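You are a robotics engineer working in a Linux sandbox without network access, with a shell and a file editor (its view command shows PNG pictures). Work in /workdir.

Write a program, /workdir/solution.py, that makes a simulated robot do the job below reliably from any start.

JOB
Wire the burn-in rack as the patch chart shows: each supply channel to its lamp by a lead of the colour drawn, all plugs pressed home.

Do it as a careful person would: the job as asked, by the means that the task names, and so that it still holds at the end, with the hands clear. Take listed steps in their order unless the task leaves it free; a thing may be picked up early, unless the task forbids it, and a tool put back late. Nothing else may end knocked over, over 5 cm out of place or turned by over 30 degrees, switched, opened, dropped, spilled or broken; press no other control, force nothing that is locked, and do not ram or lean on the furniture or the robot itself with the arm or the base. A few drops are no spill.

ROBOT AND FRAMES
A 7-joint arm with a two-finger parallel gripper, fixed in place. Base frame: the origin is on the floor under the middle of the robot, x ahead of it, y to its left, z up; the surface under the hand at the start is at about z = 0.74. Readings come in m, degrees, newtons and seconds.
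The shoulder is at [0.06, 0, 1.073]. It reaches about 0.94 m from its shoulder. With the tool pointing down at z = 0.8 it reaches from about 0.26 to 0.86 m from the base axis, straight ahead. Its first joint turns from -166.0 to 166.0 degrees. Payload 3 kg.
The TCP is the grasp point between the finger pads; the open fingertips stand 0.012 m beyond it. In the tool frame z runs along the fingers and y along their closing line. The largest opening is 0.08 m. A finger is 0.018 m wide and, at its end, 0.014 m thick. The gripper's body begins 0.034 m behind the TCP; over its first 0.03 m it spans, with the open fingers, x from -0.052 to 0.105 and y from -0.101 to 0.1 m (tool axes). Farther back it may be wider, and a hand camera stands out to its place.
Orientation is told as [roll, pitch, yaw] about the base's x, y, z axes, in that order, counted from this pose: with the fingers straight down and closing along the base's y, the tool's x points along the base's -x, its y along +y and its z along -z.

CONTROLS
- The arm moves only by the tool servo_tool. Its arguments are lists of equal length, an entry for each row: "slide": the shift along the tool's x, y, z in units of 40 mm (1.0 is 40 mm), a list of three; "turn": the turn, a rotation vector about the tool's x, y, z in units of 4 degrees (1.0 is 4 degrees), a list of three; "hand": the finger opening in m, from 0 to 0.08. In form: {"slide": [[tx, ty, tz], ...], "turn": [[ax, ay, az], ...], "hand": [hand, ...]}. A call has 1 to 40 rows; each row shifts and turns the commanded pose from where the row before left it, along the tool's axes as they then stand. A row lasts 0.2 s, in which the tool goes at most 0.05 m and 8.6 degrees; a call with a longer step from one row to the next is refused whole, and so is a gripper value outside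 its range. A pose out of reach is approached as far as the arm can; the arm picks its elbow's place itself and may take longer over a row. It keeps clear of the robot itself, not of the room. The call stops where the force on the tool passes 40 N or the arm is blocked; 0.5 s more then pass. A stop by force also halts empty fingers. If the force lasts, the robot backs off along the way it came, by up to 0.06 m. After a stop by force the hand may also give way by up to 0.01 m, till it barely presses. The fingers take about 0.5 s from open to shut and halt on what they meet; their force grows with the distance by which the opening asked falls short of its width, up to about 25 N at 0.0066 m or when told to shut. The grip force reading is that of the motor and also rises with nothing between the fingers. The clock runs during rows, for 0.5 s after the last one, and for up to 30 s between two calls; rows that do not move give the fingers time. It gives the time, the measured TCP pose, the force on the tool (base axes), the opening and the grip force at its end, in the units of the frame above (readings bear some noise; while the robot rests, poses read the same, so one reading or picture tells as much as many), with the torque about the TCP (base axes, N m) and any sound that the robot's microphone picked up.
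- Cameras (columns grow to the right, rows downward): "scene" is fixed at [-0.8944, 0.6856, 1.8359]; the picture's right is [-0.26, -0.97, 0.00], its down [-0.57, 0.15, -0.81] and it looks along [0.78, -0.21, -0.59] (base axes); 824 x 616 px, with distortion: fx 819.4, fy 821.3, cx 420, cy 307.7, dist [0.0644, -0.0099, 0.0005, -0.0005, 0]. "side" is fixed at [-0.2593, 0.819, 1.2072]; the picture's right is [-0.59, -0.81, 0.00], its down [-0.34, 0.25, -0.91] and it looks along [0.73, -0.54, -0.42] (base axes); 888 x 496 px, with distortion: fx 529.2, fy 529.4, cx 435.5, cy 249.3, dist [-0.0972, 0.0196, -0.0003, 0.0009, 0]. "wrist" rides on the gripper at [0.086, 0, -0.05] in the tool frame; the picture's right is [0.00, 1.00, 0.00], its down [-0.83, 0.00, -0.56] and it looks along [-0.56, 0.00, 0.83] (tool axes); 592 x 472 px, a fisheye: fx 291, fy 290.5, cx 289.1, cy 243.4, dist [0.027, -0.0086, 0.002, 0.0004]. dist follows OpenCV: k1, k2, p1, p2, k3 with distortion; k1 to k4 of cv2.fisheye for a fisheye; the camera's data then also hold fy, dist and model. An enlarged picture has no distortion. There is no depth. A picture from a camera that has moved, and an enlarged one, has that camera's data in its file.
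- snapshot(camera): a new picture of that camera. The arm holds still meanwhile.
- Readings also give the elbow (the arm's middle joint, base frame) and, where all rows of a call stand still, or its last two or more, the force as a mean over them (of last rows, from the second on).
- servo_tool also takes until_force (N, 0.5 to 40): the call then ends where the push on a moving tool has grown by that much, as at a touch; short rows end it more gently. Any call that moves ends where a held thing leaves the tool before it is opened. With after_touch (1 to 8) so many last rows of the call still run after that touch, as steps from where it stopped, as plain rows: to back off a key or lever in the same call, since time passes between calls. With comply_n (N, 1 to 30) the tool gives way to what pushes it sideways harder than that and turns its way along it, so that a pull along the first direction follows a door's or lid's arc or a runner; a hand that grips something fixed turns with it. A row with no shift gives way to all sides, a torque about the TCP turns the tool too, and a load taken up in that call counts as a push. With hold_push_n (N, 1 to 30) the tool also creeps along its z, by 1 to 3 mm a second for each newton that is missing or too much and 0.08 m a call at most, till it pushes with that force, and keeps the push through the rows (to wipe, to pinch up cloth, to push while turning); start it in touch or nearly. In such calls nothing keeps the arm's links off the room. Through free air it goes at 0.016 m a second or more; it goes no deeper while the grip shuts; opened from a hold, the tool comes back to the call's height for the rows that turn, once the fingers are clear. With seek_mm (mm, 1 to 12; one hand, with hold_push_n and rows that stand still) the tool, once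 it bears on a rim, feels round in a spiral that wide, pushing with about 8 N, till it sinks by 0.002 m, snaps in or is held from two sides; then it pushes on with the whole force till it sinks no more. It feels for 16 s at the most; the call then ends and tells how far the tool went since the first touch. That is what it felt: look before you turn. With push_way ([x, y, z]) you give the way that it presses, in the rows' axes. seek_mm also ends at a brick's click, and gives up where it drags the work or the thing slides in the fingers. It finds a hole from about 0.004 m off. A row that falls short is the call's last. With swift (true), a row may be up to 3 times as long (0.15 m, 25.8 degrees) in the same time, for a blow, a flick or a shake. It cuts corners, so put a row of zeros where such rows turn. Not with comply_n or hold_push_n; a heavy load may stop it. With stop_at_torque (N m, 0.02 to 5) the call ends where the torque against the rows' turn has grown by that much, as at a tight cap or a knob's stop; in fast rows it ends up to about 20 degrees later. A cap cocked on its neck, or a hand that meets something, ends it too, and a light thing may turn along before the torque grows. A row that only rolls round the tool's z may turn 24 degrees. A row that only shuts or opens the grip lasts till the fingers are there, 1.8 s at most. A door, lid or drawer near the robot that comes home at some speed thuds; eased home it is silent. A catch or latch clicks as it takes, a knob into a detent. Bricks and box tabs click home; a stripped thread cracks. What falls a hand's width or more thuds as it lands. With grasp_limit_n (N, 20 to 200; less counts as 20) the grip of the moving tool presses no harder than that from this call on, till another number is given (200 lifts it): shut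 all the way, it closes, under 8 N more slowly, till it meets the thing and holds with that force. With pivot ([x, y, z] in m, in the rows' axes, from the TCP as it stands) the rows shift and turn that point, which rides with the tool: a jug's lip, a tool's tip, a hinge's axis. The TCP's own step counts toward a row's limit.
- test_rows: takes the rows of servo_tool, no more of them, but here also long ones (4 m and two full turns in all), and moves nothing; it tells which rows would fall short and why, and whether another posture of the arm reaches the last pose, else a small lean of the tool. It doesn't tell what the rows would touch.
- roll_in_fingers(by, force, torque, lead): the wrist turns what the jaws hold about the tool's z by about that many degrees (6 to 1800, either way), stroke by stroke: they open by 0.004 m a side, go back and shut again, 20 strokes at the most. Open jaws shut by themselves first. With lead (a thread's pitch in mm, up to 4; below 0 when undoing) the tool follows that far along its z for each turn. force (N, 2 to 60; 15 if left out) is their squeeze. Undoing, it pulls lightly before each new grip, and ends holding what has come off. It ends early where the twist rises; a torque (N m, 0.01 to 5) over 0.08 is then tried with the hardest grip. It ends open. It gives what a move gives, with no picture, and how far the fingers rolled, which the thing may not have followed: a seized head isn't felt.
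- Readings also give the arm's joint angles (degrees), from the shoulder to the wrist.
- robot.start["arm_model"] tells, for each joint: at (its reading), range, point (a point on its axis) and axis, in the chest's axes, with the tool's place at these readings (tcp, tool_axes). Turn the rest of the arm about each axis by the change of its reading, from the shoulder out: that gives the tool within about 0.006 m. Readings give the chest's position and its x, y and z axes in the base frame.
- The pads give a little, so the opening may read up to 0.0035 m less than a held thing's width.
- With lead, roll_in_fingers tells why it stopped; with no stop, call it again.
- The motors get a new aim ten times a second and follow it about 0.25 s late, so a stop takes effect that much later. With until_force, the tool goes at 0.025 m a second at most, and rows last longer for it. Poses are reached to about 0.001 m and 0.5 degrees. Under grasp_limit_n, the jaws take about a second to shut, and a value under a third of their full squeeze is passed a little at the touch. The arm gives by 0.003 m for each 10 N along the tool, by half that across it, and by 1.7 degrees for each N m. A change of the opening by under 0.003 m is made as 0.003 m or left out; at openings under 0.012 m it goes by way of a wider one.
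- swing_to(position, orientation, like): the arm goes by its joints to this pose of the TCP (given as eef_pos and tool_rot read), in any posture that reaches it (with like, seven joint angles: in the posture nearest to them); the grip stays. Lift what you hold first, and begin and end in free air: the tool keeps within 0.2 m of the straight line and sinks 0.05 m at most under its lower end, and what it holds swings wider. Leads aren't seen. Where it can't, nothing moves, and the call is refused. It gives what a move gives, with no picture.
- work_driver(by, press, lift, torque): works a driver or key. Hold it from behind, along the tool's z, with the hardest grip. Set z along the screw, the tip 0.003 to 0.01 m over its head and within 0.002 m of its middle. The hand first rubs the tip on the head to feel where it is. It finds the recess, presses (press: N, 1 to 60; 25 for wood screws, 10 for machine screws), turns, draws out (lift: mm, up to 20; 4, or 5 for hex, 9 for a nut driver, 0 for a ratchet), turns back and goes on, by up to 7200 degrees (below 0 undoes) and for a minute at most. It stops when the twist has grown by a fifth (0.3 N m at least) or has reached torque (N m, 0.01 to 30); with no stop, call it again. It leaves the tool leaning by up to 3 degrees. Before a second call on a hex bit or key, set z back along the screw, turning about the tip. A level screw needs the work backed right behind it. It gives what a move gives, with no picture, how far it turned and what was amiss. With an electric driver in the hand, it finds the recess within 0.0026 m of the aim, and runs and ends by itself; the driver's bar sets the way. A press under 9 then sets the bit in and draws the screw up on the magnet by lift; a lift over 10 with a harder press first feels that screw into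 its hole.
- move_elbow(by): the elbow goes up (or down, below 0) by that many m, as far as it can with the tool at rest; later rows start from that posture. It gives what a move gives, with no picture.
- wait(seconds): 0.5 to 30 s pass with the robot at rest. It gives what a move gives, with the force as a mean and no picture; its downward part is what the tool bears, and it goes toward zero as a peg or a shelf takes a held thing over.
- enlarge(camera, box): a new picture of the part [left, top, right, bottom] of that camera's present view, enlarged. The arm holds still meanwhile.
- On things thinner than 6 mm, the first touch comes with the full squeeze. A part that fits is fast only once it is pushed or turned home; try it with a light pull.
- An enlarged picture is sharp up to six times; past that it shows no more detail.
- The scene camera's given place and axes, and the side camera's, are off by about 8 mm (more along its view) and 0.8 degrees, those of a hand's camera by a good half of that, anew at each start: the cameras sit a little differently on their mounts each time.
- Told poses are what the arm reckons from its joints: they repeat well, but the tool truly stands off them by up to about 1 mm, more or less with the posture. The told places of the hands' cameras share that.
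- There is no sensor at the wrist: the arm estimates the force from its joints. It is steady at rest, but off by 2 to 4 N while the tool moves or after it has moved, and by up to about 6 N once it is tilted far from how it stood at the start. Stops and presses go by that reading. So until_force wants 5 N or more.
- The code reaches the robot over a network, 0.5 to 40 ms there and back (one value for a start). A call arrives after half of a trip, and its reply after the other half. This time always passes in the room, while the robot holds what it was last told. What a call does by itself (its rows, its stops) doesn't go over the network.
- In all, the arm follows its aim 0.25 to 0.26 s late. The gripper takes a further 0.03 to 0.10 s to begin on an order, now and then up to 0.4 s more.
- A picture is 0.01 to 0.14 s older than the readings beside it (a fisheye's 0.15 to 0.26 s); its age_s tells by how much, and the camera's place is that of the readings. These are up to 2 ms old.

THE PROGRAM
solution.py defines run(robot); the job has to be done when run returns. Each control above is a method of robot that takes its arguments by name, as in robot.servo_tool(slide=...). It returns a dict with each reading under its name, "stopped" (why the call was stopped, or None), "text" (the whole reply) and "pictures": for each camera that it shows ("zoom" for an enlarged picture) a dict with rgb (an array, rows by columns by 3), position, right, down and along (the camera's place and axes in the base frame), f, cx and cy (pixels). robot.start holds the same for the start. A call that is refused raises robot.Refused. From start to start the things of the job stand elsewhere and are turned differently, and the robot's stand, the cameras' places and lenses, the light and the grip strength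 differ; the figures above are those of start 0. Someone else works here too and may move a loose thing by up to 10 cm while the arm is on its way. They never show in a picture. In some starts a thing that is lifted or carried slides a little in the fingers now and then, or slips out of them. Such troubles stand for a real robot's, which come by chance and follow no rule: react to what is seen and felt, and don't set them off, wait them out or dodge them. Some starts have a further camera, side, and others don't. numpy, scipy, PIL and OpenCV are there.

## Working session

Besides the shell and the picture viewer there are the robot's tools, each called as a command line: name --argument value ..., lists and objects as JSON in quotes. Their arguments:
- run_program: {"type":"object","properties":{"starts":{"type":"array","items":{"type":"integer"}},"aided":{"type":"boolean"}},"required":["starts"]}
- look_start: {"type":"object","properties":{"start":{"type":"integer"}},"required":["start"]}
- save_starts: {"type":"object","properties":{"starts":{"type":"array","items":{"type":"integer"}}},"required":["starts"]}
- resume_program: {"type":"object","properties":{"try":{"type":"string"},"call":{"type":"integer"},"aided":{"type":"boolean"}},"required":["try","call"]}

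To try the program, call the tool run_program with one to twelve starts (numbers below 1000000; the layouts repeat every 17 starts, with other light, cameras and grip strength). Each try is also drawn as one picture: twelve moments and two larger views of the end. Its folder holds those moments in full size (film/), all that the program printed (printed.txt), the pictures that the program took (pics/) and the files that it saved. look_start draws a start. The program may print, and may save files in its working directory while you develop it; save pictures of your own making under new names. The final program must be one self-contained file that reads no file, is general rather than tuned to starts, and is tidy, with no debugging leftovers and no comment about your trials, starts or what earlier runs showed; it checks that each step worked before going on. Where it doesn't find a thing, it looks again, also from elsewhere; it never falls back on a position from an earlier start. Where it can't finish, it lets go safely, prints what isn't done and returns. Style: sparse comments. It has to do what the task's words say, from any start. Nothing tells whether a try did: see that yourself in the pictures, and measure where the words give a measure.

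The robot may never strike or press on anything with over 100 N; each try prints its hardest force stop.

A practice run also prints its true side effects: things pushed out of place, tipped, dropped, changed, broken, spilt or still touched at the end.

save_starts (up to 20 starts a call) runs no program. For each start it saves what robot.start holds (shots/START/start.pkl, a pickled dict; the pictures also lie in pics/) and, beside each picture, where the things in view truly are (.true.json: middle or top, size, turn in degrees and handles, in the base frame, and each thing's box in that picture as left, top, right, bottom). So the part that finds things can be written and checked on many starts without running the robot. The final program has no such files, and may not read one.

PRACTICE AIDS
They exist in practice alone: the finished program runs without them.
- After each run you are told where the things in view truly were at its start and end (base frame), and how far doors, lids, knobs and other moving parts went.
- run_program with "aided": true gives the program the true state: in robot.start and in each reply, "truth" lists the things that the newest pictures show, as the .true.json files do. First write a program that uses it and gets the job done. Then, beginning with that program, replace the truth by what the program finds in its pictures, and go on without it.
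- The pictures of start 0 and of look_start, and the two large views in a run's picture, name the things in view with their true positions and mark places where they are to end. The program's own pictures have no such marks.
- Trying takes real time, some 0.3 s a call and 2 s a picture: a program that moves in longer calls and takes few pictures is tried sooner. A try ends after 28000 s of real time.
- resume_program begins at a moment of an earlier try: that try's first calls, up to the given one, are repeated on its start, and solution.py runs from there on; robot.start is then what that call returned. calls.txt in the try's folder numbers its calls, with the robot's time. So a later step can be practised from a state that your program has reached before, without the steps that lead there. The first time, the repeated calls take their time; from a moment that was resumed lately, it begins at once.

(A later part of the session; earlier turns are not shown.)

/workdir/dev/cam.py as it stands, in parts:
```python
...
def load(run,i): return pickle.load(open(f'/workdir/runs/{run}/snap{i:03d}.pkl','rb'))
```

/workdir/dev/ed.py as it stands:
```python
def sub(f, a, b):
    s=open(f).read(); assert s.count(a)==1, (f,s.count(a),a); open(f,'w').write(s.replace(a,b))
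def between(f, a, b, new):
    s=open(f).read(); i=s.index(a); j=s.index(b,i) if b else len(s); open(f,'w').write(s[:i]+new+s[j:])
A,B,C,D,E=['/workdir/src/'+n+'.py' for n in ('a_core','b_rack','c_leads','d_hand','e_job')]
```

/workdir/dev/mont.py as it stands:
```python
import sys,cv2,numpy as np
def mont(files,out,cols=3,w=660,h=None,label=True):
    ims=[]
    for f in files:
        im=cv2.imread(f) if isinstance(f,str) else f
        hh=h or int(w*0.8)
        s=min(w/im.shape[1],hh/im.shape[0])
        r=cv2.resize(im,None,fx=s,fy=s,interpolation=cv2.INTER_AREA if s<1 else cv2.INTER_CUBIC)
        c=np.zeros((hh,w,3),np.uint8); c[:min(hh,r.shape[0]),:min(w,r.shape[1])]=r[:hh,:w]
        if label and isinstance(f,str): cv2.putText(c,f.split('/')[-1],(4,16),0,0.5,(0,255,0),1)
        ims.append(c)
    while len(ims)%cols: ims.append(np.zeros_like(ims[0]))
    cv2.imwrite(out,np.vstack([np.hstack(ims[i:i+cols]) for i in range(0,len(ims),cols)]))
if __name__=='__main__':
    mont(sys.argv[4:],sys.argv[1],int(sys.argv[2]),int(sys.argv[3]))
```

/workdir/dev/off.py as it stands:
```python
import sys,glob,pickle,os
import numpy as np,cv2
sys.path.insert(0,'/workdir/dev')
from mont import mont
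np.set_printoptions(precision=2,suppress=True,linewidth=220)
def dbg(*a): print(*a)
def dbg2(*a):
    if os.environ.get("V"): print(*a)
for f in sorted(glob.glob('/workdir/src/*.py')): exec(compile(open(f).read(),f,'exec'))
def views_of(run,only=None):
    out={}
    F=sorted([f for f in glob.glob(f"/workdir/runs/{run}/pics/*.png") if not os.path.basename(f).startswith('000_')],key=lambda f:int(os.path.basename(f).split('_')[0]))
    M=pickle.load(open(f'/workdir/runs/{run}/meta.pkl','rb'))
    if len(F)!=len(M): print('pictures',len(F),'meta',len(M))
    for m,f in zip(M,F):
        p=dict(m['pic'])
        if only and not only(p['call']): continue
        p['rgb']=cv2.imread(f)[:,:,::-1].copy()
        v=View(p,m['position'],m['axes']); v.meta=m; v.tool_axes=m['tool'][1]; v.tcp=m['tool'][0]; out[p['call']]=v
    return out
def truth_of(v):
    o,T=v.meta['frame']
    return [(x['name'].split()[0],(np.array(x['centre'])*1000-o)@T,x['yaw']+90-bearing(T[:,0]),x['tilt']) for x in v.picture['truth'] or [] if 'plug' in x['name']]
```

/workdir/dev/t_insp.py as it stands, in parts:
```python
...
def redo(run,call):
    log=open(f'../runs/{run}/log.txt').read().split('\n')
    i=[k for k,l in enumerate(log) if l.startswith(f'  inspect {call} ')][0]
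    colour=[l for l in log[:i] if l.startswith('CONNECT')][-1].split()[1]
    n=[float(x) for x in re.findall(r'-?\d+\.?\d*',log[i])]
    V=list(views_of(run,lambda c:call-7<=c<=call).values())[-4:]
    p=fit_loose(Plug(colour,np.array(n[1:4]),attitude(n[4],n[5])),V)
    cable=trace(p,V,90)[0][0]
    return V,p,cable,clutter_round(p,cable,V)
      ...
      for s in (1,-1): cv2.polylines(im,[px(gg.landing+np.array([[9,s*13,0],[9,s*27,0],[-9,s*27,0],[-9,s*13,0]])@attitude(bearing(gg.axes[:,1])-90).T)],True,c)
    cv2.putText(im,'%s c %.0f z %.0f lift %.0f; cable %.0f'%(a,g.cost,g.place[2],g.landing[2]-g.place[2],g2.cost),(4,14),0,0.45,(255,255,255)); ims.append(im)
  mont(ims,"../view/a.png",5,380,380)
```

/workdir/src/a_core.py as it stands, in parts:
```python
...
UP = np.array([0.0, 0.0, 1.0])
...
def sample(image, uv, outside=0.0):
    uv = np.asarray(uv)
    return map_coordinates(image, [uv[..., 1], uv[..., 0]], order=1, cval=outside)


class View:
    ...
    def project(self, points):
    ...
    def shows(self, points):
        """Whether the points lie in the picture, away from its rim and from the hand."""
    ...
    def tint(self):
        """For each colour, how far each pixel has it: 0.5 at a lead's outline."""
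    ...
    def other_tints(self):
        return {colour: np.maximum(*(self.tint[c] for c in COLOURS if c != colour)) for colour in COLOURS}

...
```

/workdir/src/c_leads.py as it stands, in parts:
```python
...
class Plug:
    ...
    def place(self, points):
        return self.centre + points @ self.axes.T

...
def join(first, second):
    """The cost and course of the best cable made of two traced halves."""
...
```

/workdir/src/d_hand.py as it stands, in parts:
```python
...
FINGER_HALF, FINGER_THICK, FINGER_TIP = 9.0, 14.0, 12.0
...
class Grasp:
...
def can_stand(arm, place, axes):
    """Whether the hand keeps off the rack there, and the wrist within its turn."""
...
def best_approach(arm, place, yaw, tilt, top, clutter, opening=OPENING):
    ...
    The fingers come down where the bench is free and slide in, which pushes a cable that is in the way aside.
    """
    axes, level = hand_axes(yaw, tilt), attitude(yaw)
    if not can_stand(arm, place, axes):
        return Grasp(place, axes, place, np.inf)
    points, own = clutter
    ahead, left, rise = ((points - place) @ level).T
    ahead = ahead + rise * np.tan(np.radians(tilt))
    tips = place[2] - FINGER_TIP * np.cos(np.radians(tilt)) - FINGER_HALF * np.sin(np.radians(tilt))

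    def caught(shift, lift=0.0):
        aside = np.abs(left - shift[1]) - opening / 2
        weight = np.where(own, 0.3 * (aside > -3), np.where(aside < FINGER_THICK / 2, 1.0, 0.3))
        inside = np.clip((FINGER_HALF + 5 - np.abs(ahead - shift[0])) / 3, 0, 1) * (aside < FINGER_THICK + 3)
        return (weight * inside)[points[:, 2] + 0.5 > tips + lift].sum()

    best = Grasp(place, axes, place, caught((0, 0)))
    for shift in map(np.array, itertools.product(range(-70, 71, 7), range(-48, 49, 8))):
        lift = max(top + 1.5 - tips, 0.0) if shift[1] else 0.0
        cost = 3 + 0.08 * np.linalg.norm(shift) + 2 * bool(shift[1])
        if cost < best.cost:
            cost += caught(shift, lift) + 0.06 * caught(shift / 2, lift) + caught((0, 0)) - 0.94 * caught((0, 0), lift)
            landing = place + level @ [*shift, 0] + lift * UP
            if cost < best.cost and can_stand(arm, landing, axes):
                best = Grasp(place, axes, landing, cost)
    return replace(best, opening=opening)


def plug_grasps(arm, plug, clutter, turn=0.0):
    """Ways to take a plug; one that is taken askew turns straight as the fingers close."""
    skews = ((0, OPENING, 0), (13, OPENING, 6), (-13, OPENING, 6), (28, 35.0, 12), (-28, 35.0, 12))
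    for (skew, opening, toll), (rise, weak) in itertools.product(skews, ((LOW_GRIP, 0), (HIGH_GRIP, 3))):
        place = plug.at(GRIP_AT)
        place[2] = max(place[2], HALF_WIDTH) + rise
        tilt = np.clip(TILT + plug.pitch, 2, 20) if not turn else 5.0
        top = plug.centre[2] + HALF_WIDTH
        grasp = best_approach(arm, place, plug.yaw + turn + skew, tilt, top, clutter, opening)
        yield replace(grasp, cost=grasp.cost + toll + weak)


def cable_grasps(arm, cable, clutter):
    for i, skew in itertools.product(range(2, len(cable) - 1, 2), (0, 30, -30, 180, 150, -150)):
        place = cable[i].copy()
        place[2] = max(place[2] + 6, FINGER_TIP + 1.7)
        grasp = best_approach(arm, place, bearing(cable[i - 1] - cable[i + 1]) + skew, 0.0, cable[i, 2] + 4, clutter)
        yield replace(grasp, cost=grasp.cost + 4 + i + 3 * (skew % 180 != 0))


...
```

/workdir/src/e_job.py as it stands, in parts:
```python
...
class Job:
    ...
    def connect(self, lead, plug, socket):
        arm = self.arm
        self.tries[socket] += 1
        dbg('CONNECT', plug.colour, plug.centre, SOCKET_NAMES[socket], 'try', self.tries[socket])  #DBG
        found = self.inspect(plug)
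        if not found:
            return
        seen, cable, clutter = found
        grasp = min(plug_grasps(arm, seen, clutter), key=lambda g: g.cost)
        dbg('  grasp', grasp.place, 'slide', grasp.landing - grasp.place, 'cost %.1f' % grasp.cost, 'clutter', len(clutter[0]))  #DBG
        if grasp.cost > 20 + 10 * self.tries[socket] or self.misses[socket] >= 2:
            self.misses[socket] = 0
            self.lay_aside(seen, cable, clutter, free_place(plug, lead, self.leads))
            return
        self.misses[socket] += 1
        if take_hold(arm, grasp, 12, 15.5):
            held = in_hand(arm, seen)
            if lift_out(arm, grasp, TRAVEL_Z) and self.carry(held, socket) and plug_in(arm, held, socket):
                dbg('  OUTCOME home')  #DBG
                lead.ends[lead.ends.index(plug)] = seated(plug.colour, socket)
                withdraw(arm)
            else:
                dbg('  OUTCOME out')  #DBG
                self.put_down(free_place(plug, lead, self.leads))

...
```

```bash
cd /workdir; python3 - <<'E'
import sys; sys.path.insert(0,'dev')
from off import *
V=views_of('010_start54',lambda c:126<=c<=147)
print(sorted(V))
mont([np.clip(v.rgb[:,:,::-1]*1.3,0,255).astype(np.uint8) for c,v in sorted(V.items())],'view/a.png',2,800,640)
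E
grep -h '^  #' runs/0{08,09,10}*/log.txt | grep 'to \[.* 1[45]0\. \]\|82\. \]' | python3 -c "
import sys,re
for l in sys.stdin:
    F=[float(x) for x in re.findall(r'-?\d+',re.search(r'F \[(.*?)\]',l).group(1))]
    if F[2]<-3.5 or abs(F[1])>4.5: print(l[:150].rstrip())
"
```

```text
[126, 128, 137, 146]
  #150 t=255/443 to [-70.  365.2 150. ] err [ 0.6 -4.4 -5.1] yaw -0 F [  1.  -7. -12.] gap 22.4
  #301 t=518/850 to [-135.2  100.2  150. ] err [-1.6  1.4 -2.8] yaw 0 F [ 4.  4. -6.] gap 15.5 pop
  #144 t=239/452 to [-70.  364.6 150. ] err [ 1.4 -4.1 -5.6] yaw -0 F [ 1. -7. -9.] gap 27.5 J 67 38 8 91 -10 46 36
  #114 t=185/357 to [-19.8 -63.3  82. ] err [ 0.5  0.2 -0.4] yaw -0 F [ 0.  3. -4.] gap 26.2 J 42 44 -3 95 8 27 -12
  #295 t=479/847 to [-56.4 419.2 140. ] err [-0.4  0.1 -0.2] yaw 0 F [-1. -1. -4.] gap 26.0 J 69 62 13 49 -12 69 34
  #352 t=574/1032 to [-62.  275.9 140. ] err [0.6 0.1 0.5] yaw 0 F [ 1.  1. -4.] gap 26.0 J 55 44 13 81 -11 55 26
```

View /workdir/view/a.png

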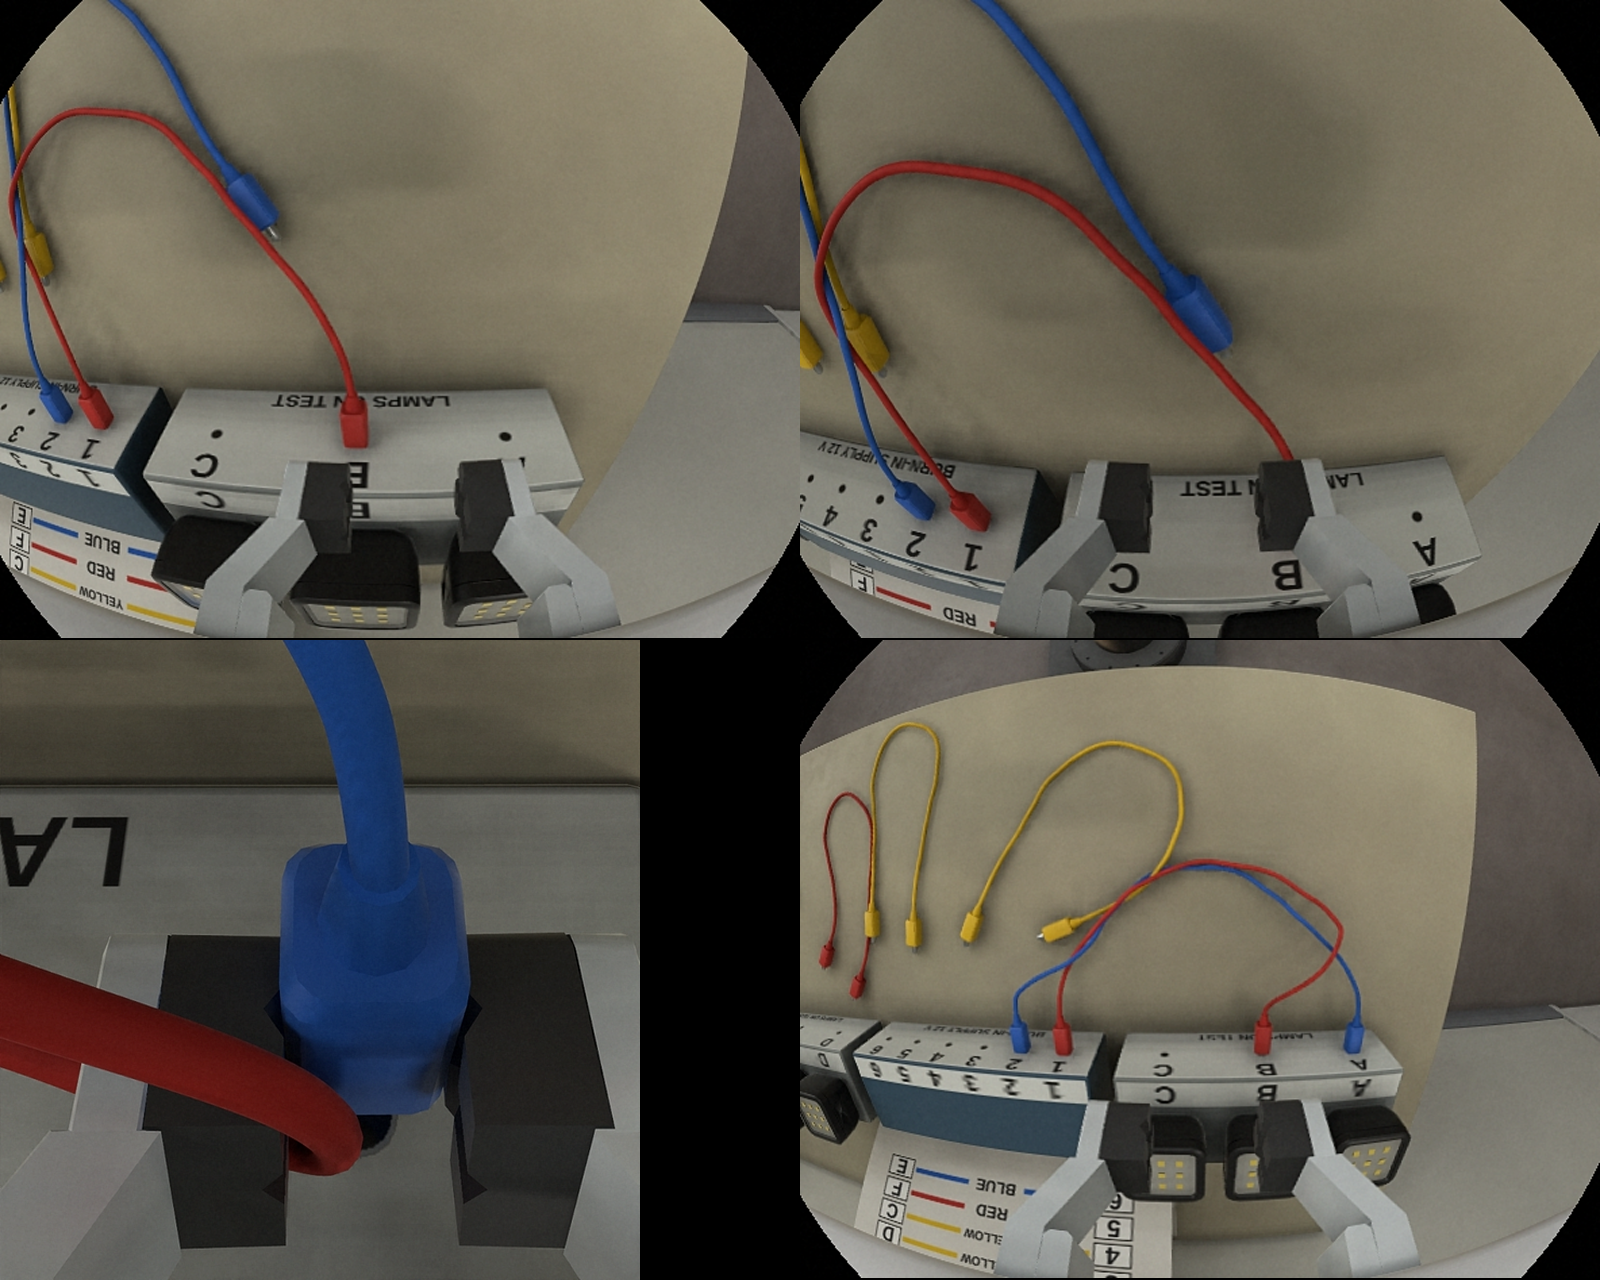

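```bash
cd /workdir; cat > dev/t_pads.py <<'E'
from off import *
ims=[]
PADS=np.array([[9,s*y,z] for s in (1,-1) for y in np.arange(8.5,20,1.0) for z in np.arange(-16,8,1.0)],float)
for run in sorted(os.listdir('../runs')):
    if run[:3] not in sys.argv[1:]: continue
    log=open(f'../runs/{run}/log.txt').read().split('\n')
    calls={}; g=''
    for i,l in enumerate(log):
        if l.startswith('  grasp'): g=l; first=True
        if l.startswith('   held') and first:
            first=False; calls[int(re.match(r'  #(\d+)',log[i-1]).group(1))+1]=g
    for c,v in views_of(run,lambda c:c in calls).items():
        P=v.tcp+PADS@v.tool_axes.T; uv=v.project(P); ok=v.shows(P)
        t=np.maximum(v.tint['red'],v.other_tints['red'])
        f=(sample(t,uv)[ok]>0.5).mean()
        sl=re.search(r'slide (\[.*?\]) cost (\S+)',calls[c])
        if f>0.003 or float(sl.group(2))>3:
            print(run,c,'%.2f'%f,ok.mean().round(2),sl.group(1),sl.group(2))
        if f>0.003:
            im=np.clip(v.rgb[:,:,::-1]*1.4,0,255).astype(np.uint8).copy()
            for p in uv[::5]: cv2.circle(im,tuple(map(int,p)),1,(0,255,0),-1)
            cv2.putText(im,f'{run[2:]} {c} {f:.2f}',(4,30),0,1,(255,255,255),2); ims.append(im)
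mont(ims,'../view/a.png',6,310,310)
E
cd dev; python3 t_pads.py 008 009 010
```

```text
008_start0 57 0.00 0.98 [0. 0. 0.] 0.0
008_start0 85 0.00 0.98 [0. 0. 0.] 0.0
008_start0 113 0.01 0.99 [0. 0. 0.] 0.0
008_start0 141 0.01 0.98 [0. 0. 0.] 0.0
008_start0 170 0.00 0.99 [-11.27  -8.31   0.  ] 4.6
008_start0 198 0.00 0.99 [0. 0. 0.] 0.0
008_start0 228 0.01 0.98 [ -2.   -17.35  13.69] 9.6
008_start0 256 0.01 0.98 [0. 0. 0.] 0.0
008_start0 284 0.00 0.99 [0. 0. 0.] 0.0
008_start0 312 0.00 0.99 [0. 0. 0.] 0.0
008_start0 342 0.00 0.99 [-7.   -0.19  0.  ] 4.6
008_start0 371 0.00 0.96 [ 52.24 -20.18   0.  ] 13.8
008_start2 43 0.01 0.88 [0. 0. 0.] 0.0
008_start2 71 0.01 0.87 [0. 0. 0.] 0.0
008_start2 99 0.01 0.87 [0. 0. 0.] 0.0
008_start2 128 0.01 0.87 [0. 0. 0.] 0.0
008_start2 157 0.01 0.88 [0. 0. 0.] 0.0
008_start2 185 0.00 0.86 [0. 0. 0.] 0.0
008_start2 236 0.00 0.88 [-36.87  20.12   0.  ] 8.3
008_start2 291 0.01 0.88 [0. 0. 0.] 0.0
008_start2 321 0.00 0.8 [ -0.95 -21.24  10.03] 19.4
008_start2 351 0.01 0.87 [34.73 -4.3   0.  ] 8.6
008_start2 379 0.01 0.88 [0. 0. 0.] 0.0
008_start2 407 0.01 0.88 [0. 0. 0.] 0.0
008_start2 436 0.02 0.89 [0. 0. 0.] 0.0
008_start3 71 0.00 0.82 [0. 0. 0.] 6.0
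008_start3 143 0.14 0.82 [-28.01  20.87  13.79] 10.0
008_start3 493 0.00 0.76 [-34.29   7.01   0.  ] 9.3
008_start3 698 0.00 0.82 [ 16.43 -18.85  13.99] 9.4
008_start4 300 0.00 0.95 [ -1.88 -15.89  13.93] 7.1
008_start4 346 0.00 0.93 [ 12.97 -16.84  13.86] 10.0
008_start6 232 0.00 0.8 [-8.11 25.12 13.81] 11.3
008_start6 265 0.00 0.69 [-28.41  20.44   0.  ] 17.9
008_start6 409 0.00 0.76 [19.61 19.69 13.89] 13.3
008_start6 439 0.00 0.77 [28.62 14.86 14.04] 9.8
010_start54 78 0.00 0.93 [0. 0. 0.] 6.0
010_start54 137 0.13 0.9 [-21.87  24.39  13.88] 10.5
010_start54 233 0.00 0.82 [-2.08 27.71  9.35] 19.2
010_start54 261 0.00 0.86 [0. 0. 0.] 6.3
010_start54 375 0.00 0.94 [ 3.22 15.67 13.97] 22.5
010_start54 403 0.00 0.93 [0. 0. 0.] 6.8
010_start55 78 0.01 0.99 [0. 0. 0.] 0.0
010_start55 106 0.00 0.99 [0. 0. 0.] 0.0
010_start55 134 0.00 0.99 [0. 0. 0.] 0.0
010_start55 218 0.00 0.99 [0. 0. 0.] 0.0
010_start55 246 0.00 0.99 [0. 0. 0.] 0.0
010_start55 274 0.01 0.99 [0. 0. 0.] 0.0
010_start55 304 0.00 0.99 [ -2.2  -15.85  13.89] 7.0
010_start55 350 0.00 0.99 [ 12.98 -16.84  13.83] 9.3
010_start56 136 0.00 0.76 [55.12  9.91  0.  ] 11.8
010_start56 166 0.00 0.69 [  0.09 -27.78   9.94] 11.3
010_start56 222 0.00 0.71 [0. 0. 0.] 5.7
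010_start56 279 0.00 0.72 [-13.92   1.52   0.  ] 5.4
010_start56 308 0.00 0.73 [20.25 -5.57  0.  ] 8.2
010_start56 366 0.00 0.74 [-14.66  -9.49  13.79] 10.8
010_start58 108 0.00 0.98 [17.74 26.5  13.86] 11.6
010_start58 220 0.01 0.98 [0. 0. 0.] 0.0
010_start58 278 0.00 0.98 [ 36.01 -27.28  13.85] 10.7
010_start59 108 0.00 1.0 [ 0.11 -8.   13.72] 6.7
010_start59 192 0.00 1.0 [0. 0. 0.] 4.2
010_start59 305 0.01 1.0 [0. 0. 0.] 0.0
010_start59 334 0.00 0.99 [48.22  8.69  0.  ] 11.0
010_start59 364 0.00 1.0 [18.34 18.99 13.82] 8.1
010_start60 78 0.00 0.99 [0. 0. 0.] 9.0
010_start60 108 0.00 0.99 [ -3.77 -24.71  14.01] 10.2
010_start60 276 0.00 0.99 [0. 0. 0.] 4.7
010_start60 376 0.00 0.91 [6.99 0.34 0.  ] 15.1
010_start60 616 0.00 0.99 [-48.74  -5.01   0.  ] 38.5
010_start60 774 0.00 0.99 [0. 0. 0.] 9.0
010_start60 823 0.00 1.0 [0. 0. 0.] 4.1
```

View /workdir/view/a.png

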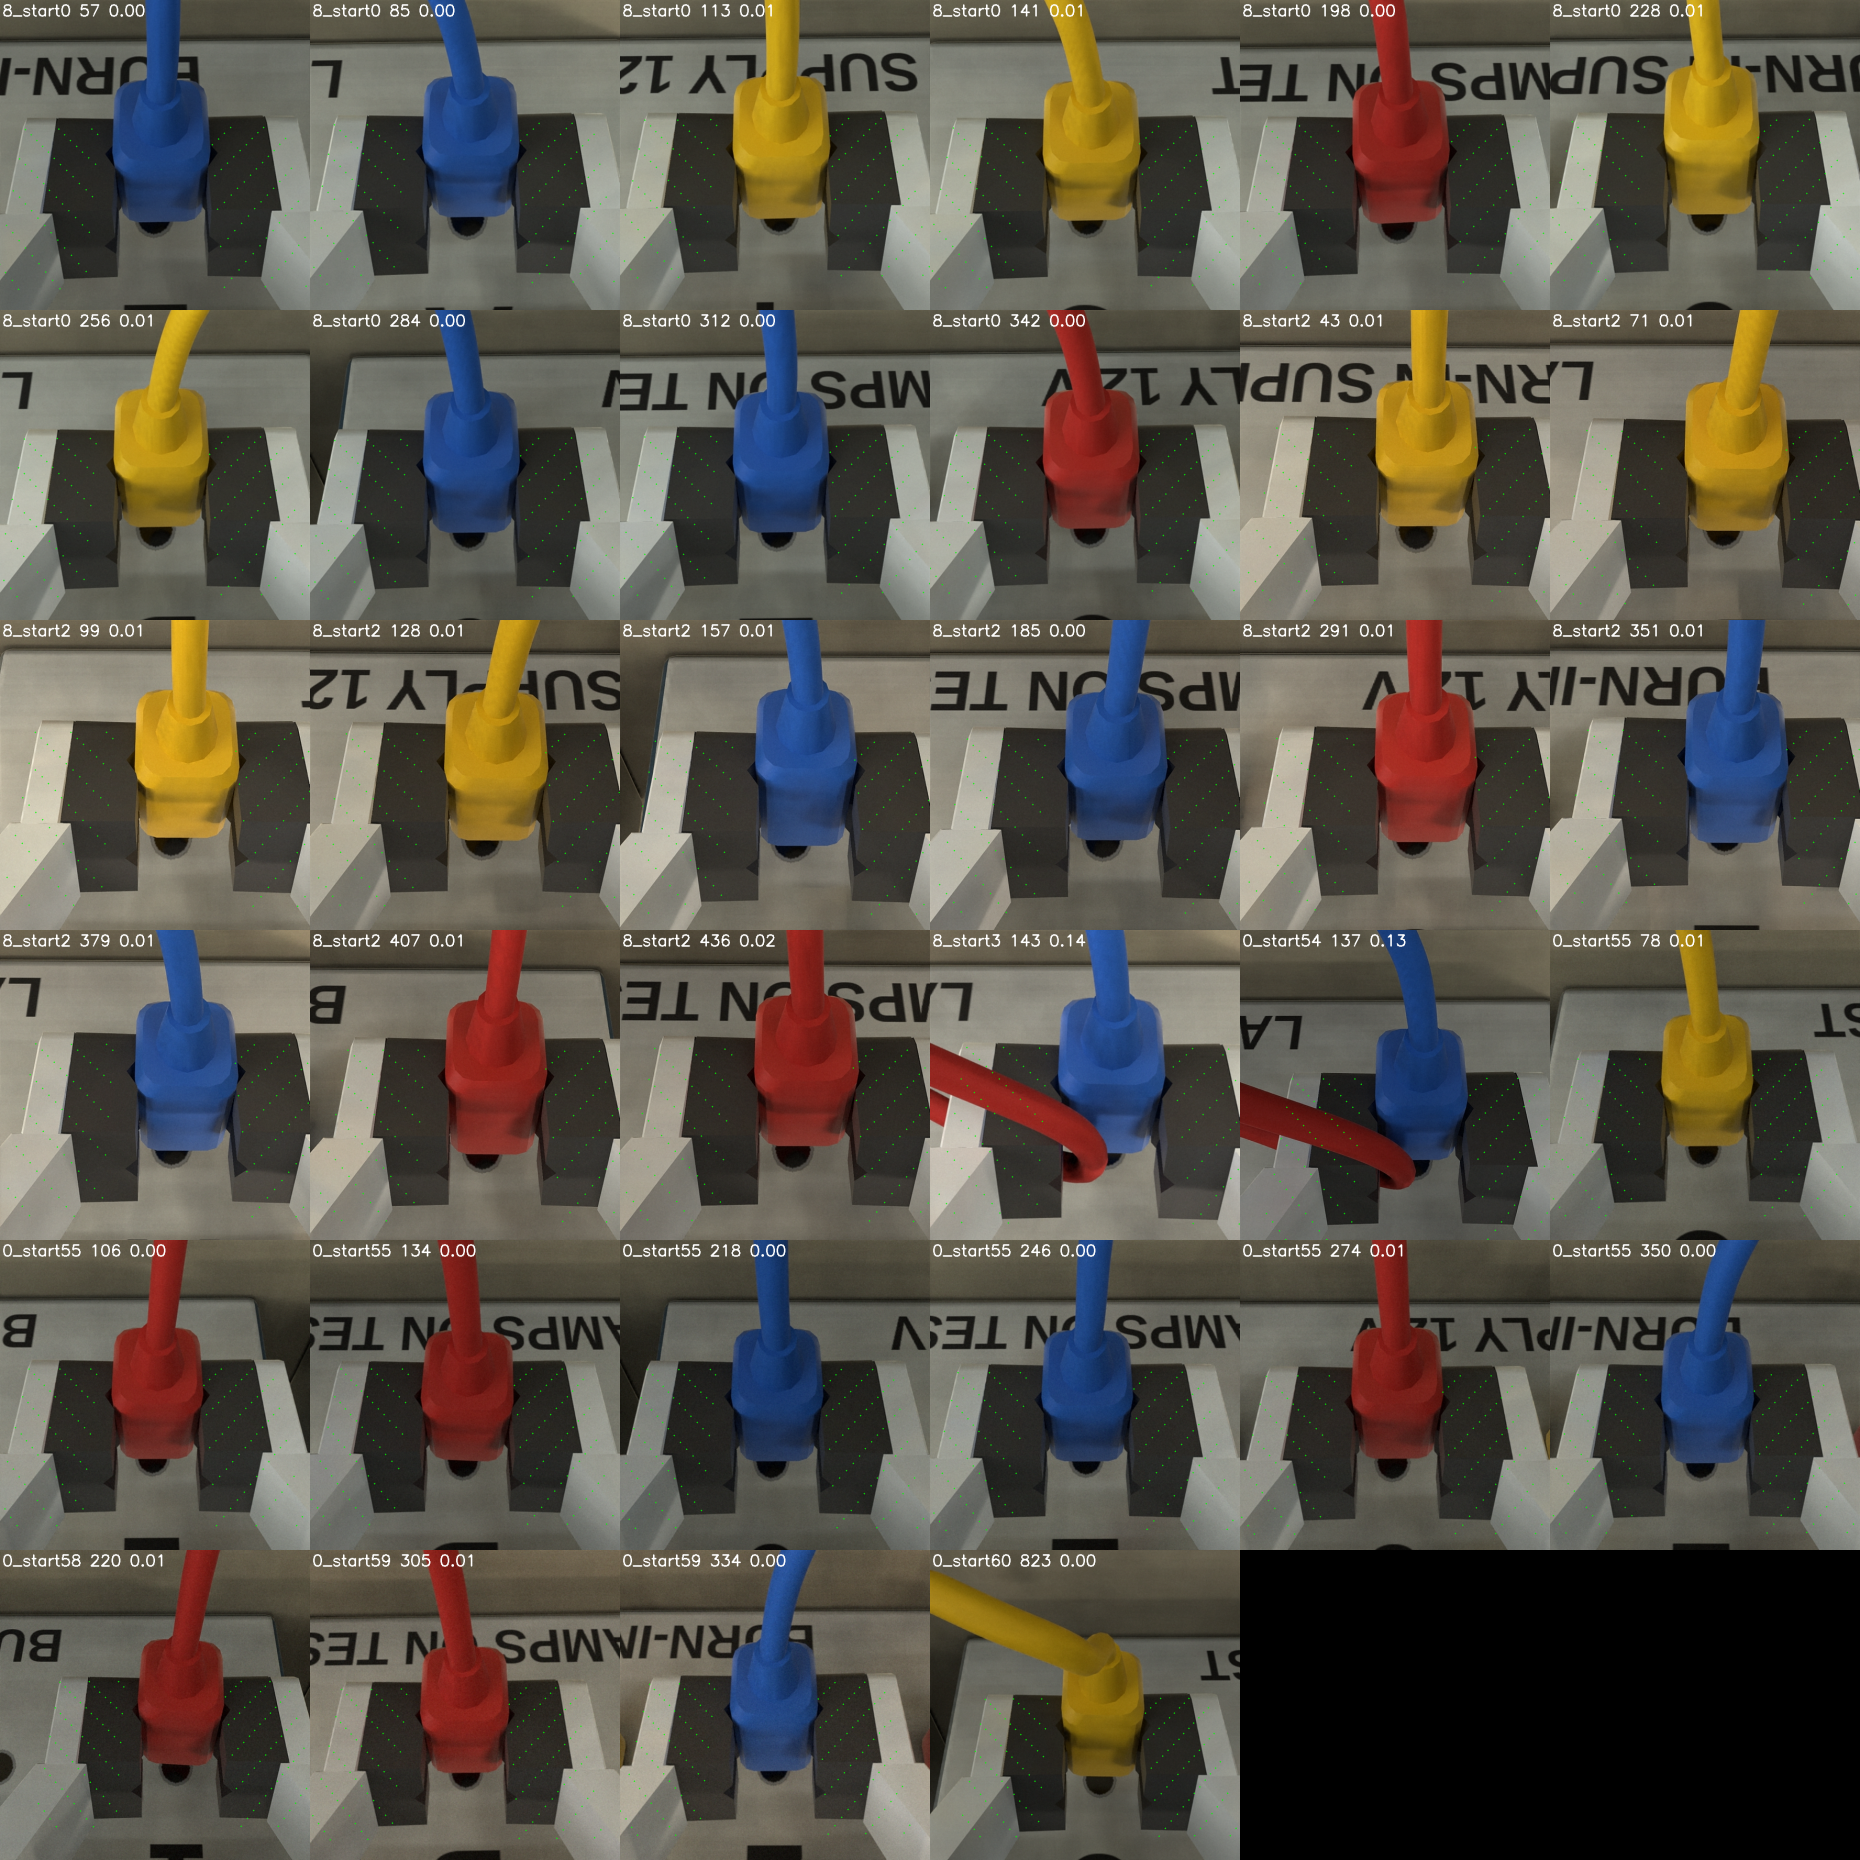

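```bash
cd /workdir/dev; cat > t_plan.py <<'E'
# t_plan.py : re-plan all logged inspections with clutter (cached) and compare with what was done
from t_insp import *
import pickle
C=pickle.load(open('plan.pkl','rb')) if os.path.exists('plan.pkl') else {}
for run in sorted(os.listdir('../runs')):
    if run[:3] not in sys.argv[1:]: continue
    log=open(f'../runs/{run}/log.txt').read().split('\n')
    for i,l in enumerate(log):
        if l.startswith('  inspect') and log[i+1].startswith('  grasp'):
            call=int(l.split()[1]); old=re.search(r'slide (\[.*?\]) cost (\S+)',log[i+1])
            if float(old.group(2))<1: continue
            if (run,call) not in C:
                V,p,cable,cl=redo(run,call); C[run,call]=(V[0].meta['frame'],(p.colour,p.centre,p.axes),cable,cl)
            fr,p,cable,cl=C[run,call]; p=Plug(*p)
            arm=type('A',(),dict(origin=fr[0],turn=fr[1]))
            g=min(plug_grasps(arm,p,cl),key=lambda g:g.cost); g2=min(cable_grasps(arm,cable,cl),key=lambda g:g.cost)
            rest=[]
            for m in log[i+2:]:
                if m.startswith('STOCK'): break
                rest.append(m)
            rest='\n'.join(rest); out=('ASIDE ' if 'ASIDE' in rest else '')+('STOP ' if 'force on' in rest else '')+('home' if 'OUTCOME home' in rest else 'out')
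            o=np.array([float(x) for x in old.group(1)[1:-1].split()]); s=g.landing-g.place
            print(run[2:].replace('_start','/'),call,p.centre[:2].round(),'old',o.round(),old.group(2),out,'| new','same' if np.abs(o-s).max()<3 else s.round(),'%.0f'%g.cost,'cable %.0f'%g2.cost)
pickle.dump(C,open('plan.pkl','wb'))
E
python3 - <<'E'
from ed import *
between(D,"    tips = place[2] - FINGER_TIP","def plug_grasps",'''    tips = place[2] - FINGER_TIP * np.cos(np.radians(tilt)) - FINGER_HALF * np.sin(np.radians(tilt))
    stiff = (points[:, 0] > -62) & (points[:, 2] > 28)  # plugs in their sockets, and the cable just behind them

    def caught(shift, lift=0.0):
        aside = np.abs(left - shift[1]) - opening / 2
        weight = np.where(own, 0.3 * (aside > -3), np.where((aside < FINGER_THICK / 2) | stiff, 1.0, 0.3))
        inside = np.clip((FINGER_HALF + 5 - np.abs(ahead - shift[0])) / 3, 0, 1) * (aside < FINGER_THICK + 3)
        return weight * inside * (points[:, 2] + 0.5 > tips + lift)

    there = caught((0, 0))
    best = Grasp(place, axes, place, there.sum())
    for shift in map(np.array, itertools.product(range(-70, 71, 7), range(-48, 49, 8))):
        lift = max(top + 1.5 - tips, 0.0) if shift[1] else 0.0
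        cost = 3 + 0.08 * np.linalg.norm(shift) + 2 * bool(shift[1])
        if cost < best.cost:
            margin = 0.0 if shift[0] > 0 and not shift[1] else 6.0  # but for its heel, a fingertip rides over cables
            stays = np.where(stiff | (points[:, 2] + 0.5 < tips + lift + margin), 1.0, 0.06)
            cost += caught(shift, lift).sum() + (caught(shift / 2, lift) + there) @ stays
            landing = place + level @ [*shift, 0] + lift * UP
            if cost < best.cost and can_stand(arm, landing, axes):
                best = Grasp(place, axes, landing, cost)
    return replace(best, opening=opening)


''')
E
time python3 t_plan.py 008 009 010
```

```text
8/0 162 [-160.  292.] old [-11.  -8.   0.] 4.6 home | new [0. 0. 0.] 6 cable 6
8/0 219 [-91. -37.] old [ -2. -17.  14.] 9.6 home | new same 10 cable 18
8/0 334 [-112. -172.] old [-7. -0.  0.] 4.6 home | new same 5 cable 12
8/0 363 [-103. -225.] old [ 52. -20.   0.] 13.8 home | new same 14 cable 17
8/2 206 [ -84. -175.] old [-63.  -3.   0.] 38.0 ASIDE out | new [-60. -44.  10.] 44 cable 28
8/2 228 [-184. -109.] old [-37.  20.   0.] 8.3 STOP out | new [0. 0. 0.] 6 cable 6
8/2 312 [ -82. -204.] old [ -1. -21.  10.] 19.4 home | new [-12. -22.  10.] 20 cable 29
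8/2 343 [-168.   76.] old [35. -4.  0.] 8.6 home | new same 9 cable 8
8/3 64 [-72. 399.] old [0. 0. 0.] 6.0 home | new same 6 cable 8
8/3 134 [-125.  234.] old [-28.  21.  14.] 10.0 home | new [0. 0. 0.] 25 cable 15
8/3 220 [-101.  101.] old [-14.  -7.  10.] 17.1 STOP out | new same 17 cable 19
8/3 256 [-71. 117.] old [0. 0. 0.] inf ASIDE out | new [16. 37. 14.] 24 cable 22
8/3 292 [-62. 122.] old [0. 0. 0.] inf ASIDE STOP out | new [-11.  33.  12.] 32 cable 16
8/3 371 [-28.  85.] old [-12. -25.   9.] 25.1 STOP out | new [0. 0. 0.] 239 cable 20
8/3 406 [-25.  83.] old [ -6. -24.  10.] 24.0 ASIDE out | new [0. 0. 0.] 330 cable 22
8/3 485 [-119. -123.] old [-34.   7.   0.] 9.3 home | new [0. 0. 0.] 9 cable 20
8/3 654 [ -45. -174.] old [0. 0. 0.] inf ASIDE out | new [-24.  22.  14.] 58 cable 8
8/3 689 [-118.  -16.] old [ 16. -19.  14.] 9.4 home | new [ -7. -20.   0.] 15 cable 9
8/4 291 [ -43. -219.] old [ -2. -16.  14.] 7.1 home | new [0. 0. 0.] 43 cable 13
8/4 337 [-61. 176.] old [ 13. -17.  14.] 10.0 home | new [  4. -25.  14.] 22 cable 16
8/6 223 [-82. 118.] old [-8. 25. 14.] 11.3 STOP home | new same 11 cable 16
8/6 257 [-75. 182.] old [-28.  20.   0.] 17.9 home | new same 19 cable 6
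8/6 400 [-106. -175.] old [20. 20. 14.] 13.3 home | new [41. 10.  0.] 41 cable 19
8/6 430 [-108. -242.] old [29. 15. 14.] 9.8 home | new [63. -3.  0.] 10 cable 15
0/54 71 [-72. 398.] old [0. 0. 0.] 6.0 home | new same 6 cable 8
0/54 128 [-124.  234.] old [-22.  24.  14.] 10.5 home | new [0. 0. 0.] 20 cable 15
0/54 202 [-101.  102.] old [-14.  -7.  10.] 16.3 out | new same 16 cable 18
0/54 224 [-61. 129.] old [-2. 28.  9.] 19.2 home | new same 21 cable 17
0/54 254 [-118. -123.] old [0. 0. 0.] 6.3 home | new same 6 cable 21
0/54 366 [ -45. -174.] old [ 3. 16. 14.] 22.5 home | new [0. 0. 0.] 67 cable 9
0/54 396 [ -83. -223.] old [0. 0. 0.] 6.8 home | new same 7 cable 18
0/55 295 [ -43. -219.] old [ -2. -16.  14.] 7.0 home | new [0. 0. 0.] 44 cable 15
0/55 341 [-60. 175.] old [ 13. -17.  14.] 9.3 home | new [  5. -32.  14.] 20 cable 16
0/56 128 [-155.  126.] old [55. 10.  0.] 11.8 home | new same 12 cable 10
0/56 157 [-65. 311.] old [  0. -28.  10.] 11.3 home | new same 11 cable 18
0/56 215 [-178.  -75.] old [0. 0. 0.] 5.7 home | new same 6 cable 17
0/56 271 [-77. -54.] old [-14.   2.   0.] 5.4 home | new same 5 cable 7
0/56 300 [ -87. -114.] old [20. -6.  0.] 8.2 home | new same 8 cable 8
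0/56 357 [-108. -337.] old [-15.  -9.  14.] 10.8 home | new [-53.  35.   0.] 13 cable 11
0/58 99 [ -84. -170.] old [18. 26. 14.] 11.6 home | new same 12 cable 14
0/58 269 [-118.  174.] old [ 36. -27.  14.] 10.7 home | new same 11 cable 22
0/58 299 [-144.  231.] old [-57. -26.   0.] 12.4 STOP out | new [-64. -29.   0.] 27 cable 10
0/58 320 [-145.  231.] old [-51. -23.   0.] 12.4 STOP out | new same 23 cable 10
0/58 341 [-145.  231.] old [-51. -23.   0.] 13.1 ASIDE out | new same 24 cable 10
0/58 390 [-168. -259.] old [0. 0. 0.] 1.5 home | new same 2 cable 7
0/59 99 [ -65. -132.] old [ 0. -8. 14.] 6.7 home | new same 7 cable 14
0/59 185 [-89. -58.] old [0. 0. 0.] 4.2 home | new [-7. -0.  0.] 4 cable 6
0/59 214 [-77.  43.] old [0. 0. 0.] 2.7 home | new same 3 cable 6
0/59 326 [-120.  135.] old [48.  9.  0.] 11.0 home | new same 11 cable 14
0/59 355 [-97. 206.] old [18. 19. 14.] 8.1 home | new same 8 cable 14
0/60 71 [ -45. -367.] old [0. 0. 0.] 9.0 home | new same 9 cable 9
0/60 99 [ -72. -121.] old [ -4. -25.  14.] 10.2 home | new [  3. -24.  14.] 10 cable 18
0/60 269 [-107.  309.] old [0. 0. 0.] 4.7 home | new same 5 cable 6
0/60 325 [-42. 267.] old [ -5. -24.  14.] 10.2 STOP out | new [0. 0. 0.] 37 cable 17
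0/60 346 [-42. 267.] old [ -5. -24.  14.] 10.1 STOP out | new [0. 0. 0.] 41 cable 18
0/60 367 [-25. 289.] old [7. 0. 0.] 15.1 STOP out | new [0. 0. 0.] 65 cable 15
0/60 444 [-44. 268.] old [ -3. -24.  14.] 9.9 ASIDE out | new [0. 0. 0.] 36 cable 17
0/60 493 [-58. 200.] old [-10.  31.  13.] 10.3 STOP out | new [-36.  22.  13.] 34 cable 13
0/60 529 [-41. 175.] old [ 14. -32.  13.] 17.9 STOP out | new [0. 0. 0.] 60 cable 11
0/60 551 [-57. 218.] old [0. 0. 0.] inf ASIDE STOP out | new same inf cable 28
0/60 586 [-60. 209.] old [-26.  19.  12.] 17.0 STOP out | new [-41.  -9.   0.] 30 cable 14
0/60 608 [-45. 198.] old [-49.  -5.   0.] 38.5 out | new [-42.  -4.   0.] 62 cable 11
0/60 649 [-38. 210.] old [0. 0. 0.] 12.0 STOP out | new same 12 cable 6
0/60 669 [-38. 209.] old [0. 0. 0.] 12.0 ASIDE out | new same 12 cable 6
0/60 704 [-78.  75.] old [0. 0. 0.] inf ASIDE out | new same inf cable 13
0/60 725 [-155.  236.] old [-68. -17.   0.] 25.7 STOP out | new [70. -1.  0.] 31 cable 11
0/60 746 [-140.  249.] old [-58. -39.   0.] 29.2 out | new [47. 51.  0.] 32 cable 12
0/60 767 [-64. 171.] old [0. 0. 0.] 9.0 home | new same 6 cable 18
0/60 795 [-30. 134.] old [-0. 24. 11.] 26.1 ASIDE out | new [0. 0. 0.] 324 cable 9
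0/60 816 [-165.   77.] old [0. 0. 0.] 4.1 home | new same 3 cable 8
real	1m54.958s
user	2m12.198s
sys	0m2.860s
```

```bash
cd /workdir/dev; python3 - <<'E'
from ed import *
sub(D,'''    stiff = (points[:, 0] > -62) & (points[:, 2] > 28)  # plugs in their sockets, and the cable just behind them
''','''    stiff = (points[:, 0] > -62) & (points[:, 2] > 28)  # plugs in their sockets, and the cable just behind them
    resists = np.clip(stiff * (opening / 2 + FINGER_THICK - 5 - np.abs(left)) / 12, 0.06, 1)
''')
sub(D,'''stays = np.where(stiff | (points[:, 2] + 0.5 < tips + lift + margin), 1.0, 0.06)''','''stays = np.where(points[:, 2] + 0.5 < tips + lift + margin, 1.0, resists)''')
E
python3 t_plan.py 008 009 010 | grep -v 'same [0-9] \|same 1[0-5] '
```

```text
8/0 162 [-160.  292.] old [-11.  -8.   0.] 4.6 home | new [0. 0. 0.] 6 cable 6
8/2 206 [ -84. -175.] old [-63.  -3.   0.] 38.0 ASIDE out | new [29. 26. 10.] 43 cable 28
8/2 228 [-184. -109.] old [-37.  20.   0.] 8.3 STOP out | new [0. 0. 0.] 6 cable 6
8/2 312 [ -82. -204.] old [ -1. -21.  10.] 19.4 home | new same 19 cable 29
8/3 134 [-125.  234.] old [-28.  21.  14.] 10.0 home | new [0. 0. 0.] 25 cable 15
8/3 220 [-101.  101.] old [-14.  -7.  10.] 17.1 STOP out | new same 17 cable 19
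8/3 256 [-71. 117.] old [0. 0. 0.] inf ASIDE out | new [16. 37. 14.] 24 cable 22
8/3 292 [-62. 122.] old [0. 0. 0.] inf ASIDE STOP out | new [-11.  33.  12.] 31 cable 16
8/3 371 [-28.  85.] old [-12. -25.   9.] 25.1 STOP out | new [ -4. -33.   9.] 70 cable 20
8/3 406 [-25.  83.] old [ -6. -24.  10.] 24.0 ASIDE out | new [-20. -25.  10.] 54 cable 22
8/3 485 [-119. -123.] old [-34.   7.   0.] 9.3 home | new [0. 0. 0.] 9 cable 20
8/3 654 [ -45. -174.] old [0. 0. 0.] inf ASIDE out | new [-24.  22.  14.] 37 cable 8
8/3 689 [-118.  -16.] old [ 16. -19.  14.] 9.4 home | new [ -7. -20.   0.] 15 cable 9
8/4 337 [-61. 176.] old [ 13. -17.  14.] 10.0 home | new [  5. -32.  14.] 16 cable 16
8/6 257 [-75. 182.] old [-28.  20.   0.] 17.9 home | new same 19 cable 6
8/6 400 [-106. -175.] old [20. 20. 14.] 13.3 home | new [41. 10.  0.] 41 cable 19
8/6 430 [-108. -242.] old [29. 15. 14.] 9.8 home | new [63. -3.  0.] 10 cable 15
0/54 128 [-124.  234.] old [-22.  24.  14.] 10.5 home | new [0. 0. 0.] 20 cable 15
0/54 202 [-101.  102.] old [-14.  -7.  10.] 16.3 out | new same 16 cable 18
0/54 224 [-61. 129.] old [-2. 28.  9.] 19.2 home | new same 20 cable 17
0/54 366 [ -45. -174.] old [ 3. 16. 14.] 22.5 home | new [-16.  28.  14.] 46 cable 9
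0/55 341 [-60. 175.] old [ 13. -17.  14.] 9.3 home | new [  5. -32.  14.] 14 cable 16
0/56 357 [-108. -337.] old [-15.  -9.  14.] 10.8 home | new [-53.  35.   0.] 13 cable 11
0/58 299 [-144.  231.] old [-57. -26.   0.] 12.4 STOP out | new [-64. -29.   0.] 27 cable 10
0/58 320 [-145.  231.] old [-51. -23.   0.] 12.4 STOP out | new same 23 cable 10
0/58 341 [-145.  231.] old [-51. -23.   0.] 13.1 ASIDE out | new same 24 cable 10
0/59 185 [-89. -58.] old [0. 0. 0.] 4.2 home | new [-7. -0.  0.] 4 cable 6
0/60 99 [ -72. -121.] old [ -4. -25.  14.] 10.2 home | new [  3. -24.  14.] 10 cable 18
0/60 325 [-42. 267.] old [ -5. -24.  14.] 10.2 STOP out | new [0. 0. 0.] 37 cable 17
0/60 346 [-42. 267.] old [ -5. -24.  14.] 10.1 STOP out | new [-48. -26.  14.] 40 cable 18
0/60 367 [-25. 289.] old [7. 0. 0.] 15.1 STOP out | new [0. 0. 0.] 65 cable 15
0/60 444 [-44. 268.] old [ -3. -24.  14.] 9.9 ASIDE out | new [0. 0. 0.] 36 cable 17
0/60 493 [-58. 200.] old [-10.  31.  13.] 10.3 STOP out | new [-36.  22.  13.] 34 cable 13
0/60 529 [-41. 175.] old [ 14. -32.  13.] 17.9 STOP out | new [-56.  47.  13.] 58 cable 11
0/60 551 [-57. 218.] old [0. 0. 0.] inf ASIDE STOP out | new same inf cable 28
0/60 586 [-60. 209.] old [-26.  19.  12.] 17.0 STOP out | new [-41.  -9.   0.] 30 cable 14
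0/60 608 [-45. 198.] old [-49.  -5.   0.] 38.5 out | new [-42.  -4.   0.] 62 cable 11
0/60 704 [-78.  75.] old [0. 0. 0.] inf ASIDE out | new same inf cable 13
0/60 725 [-155.  236.] old [-68. -17.   0.] 25.7 STOP out | new [70. -1.  0.] 31 cable 11
0/60 746 [-140.  249.] old [-58. -39.   0.] 29.2 out | new [47. 51.  0.] 32 cable 12
0/60 795 [-30. 134.] old [-0. 24. 11.] 26.1 ASIDE out | new [-1. 32. 11.] 44 cable 9
```

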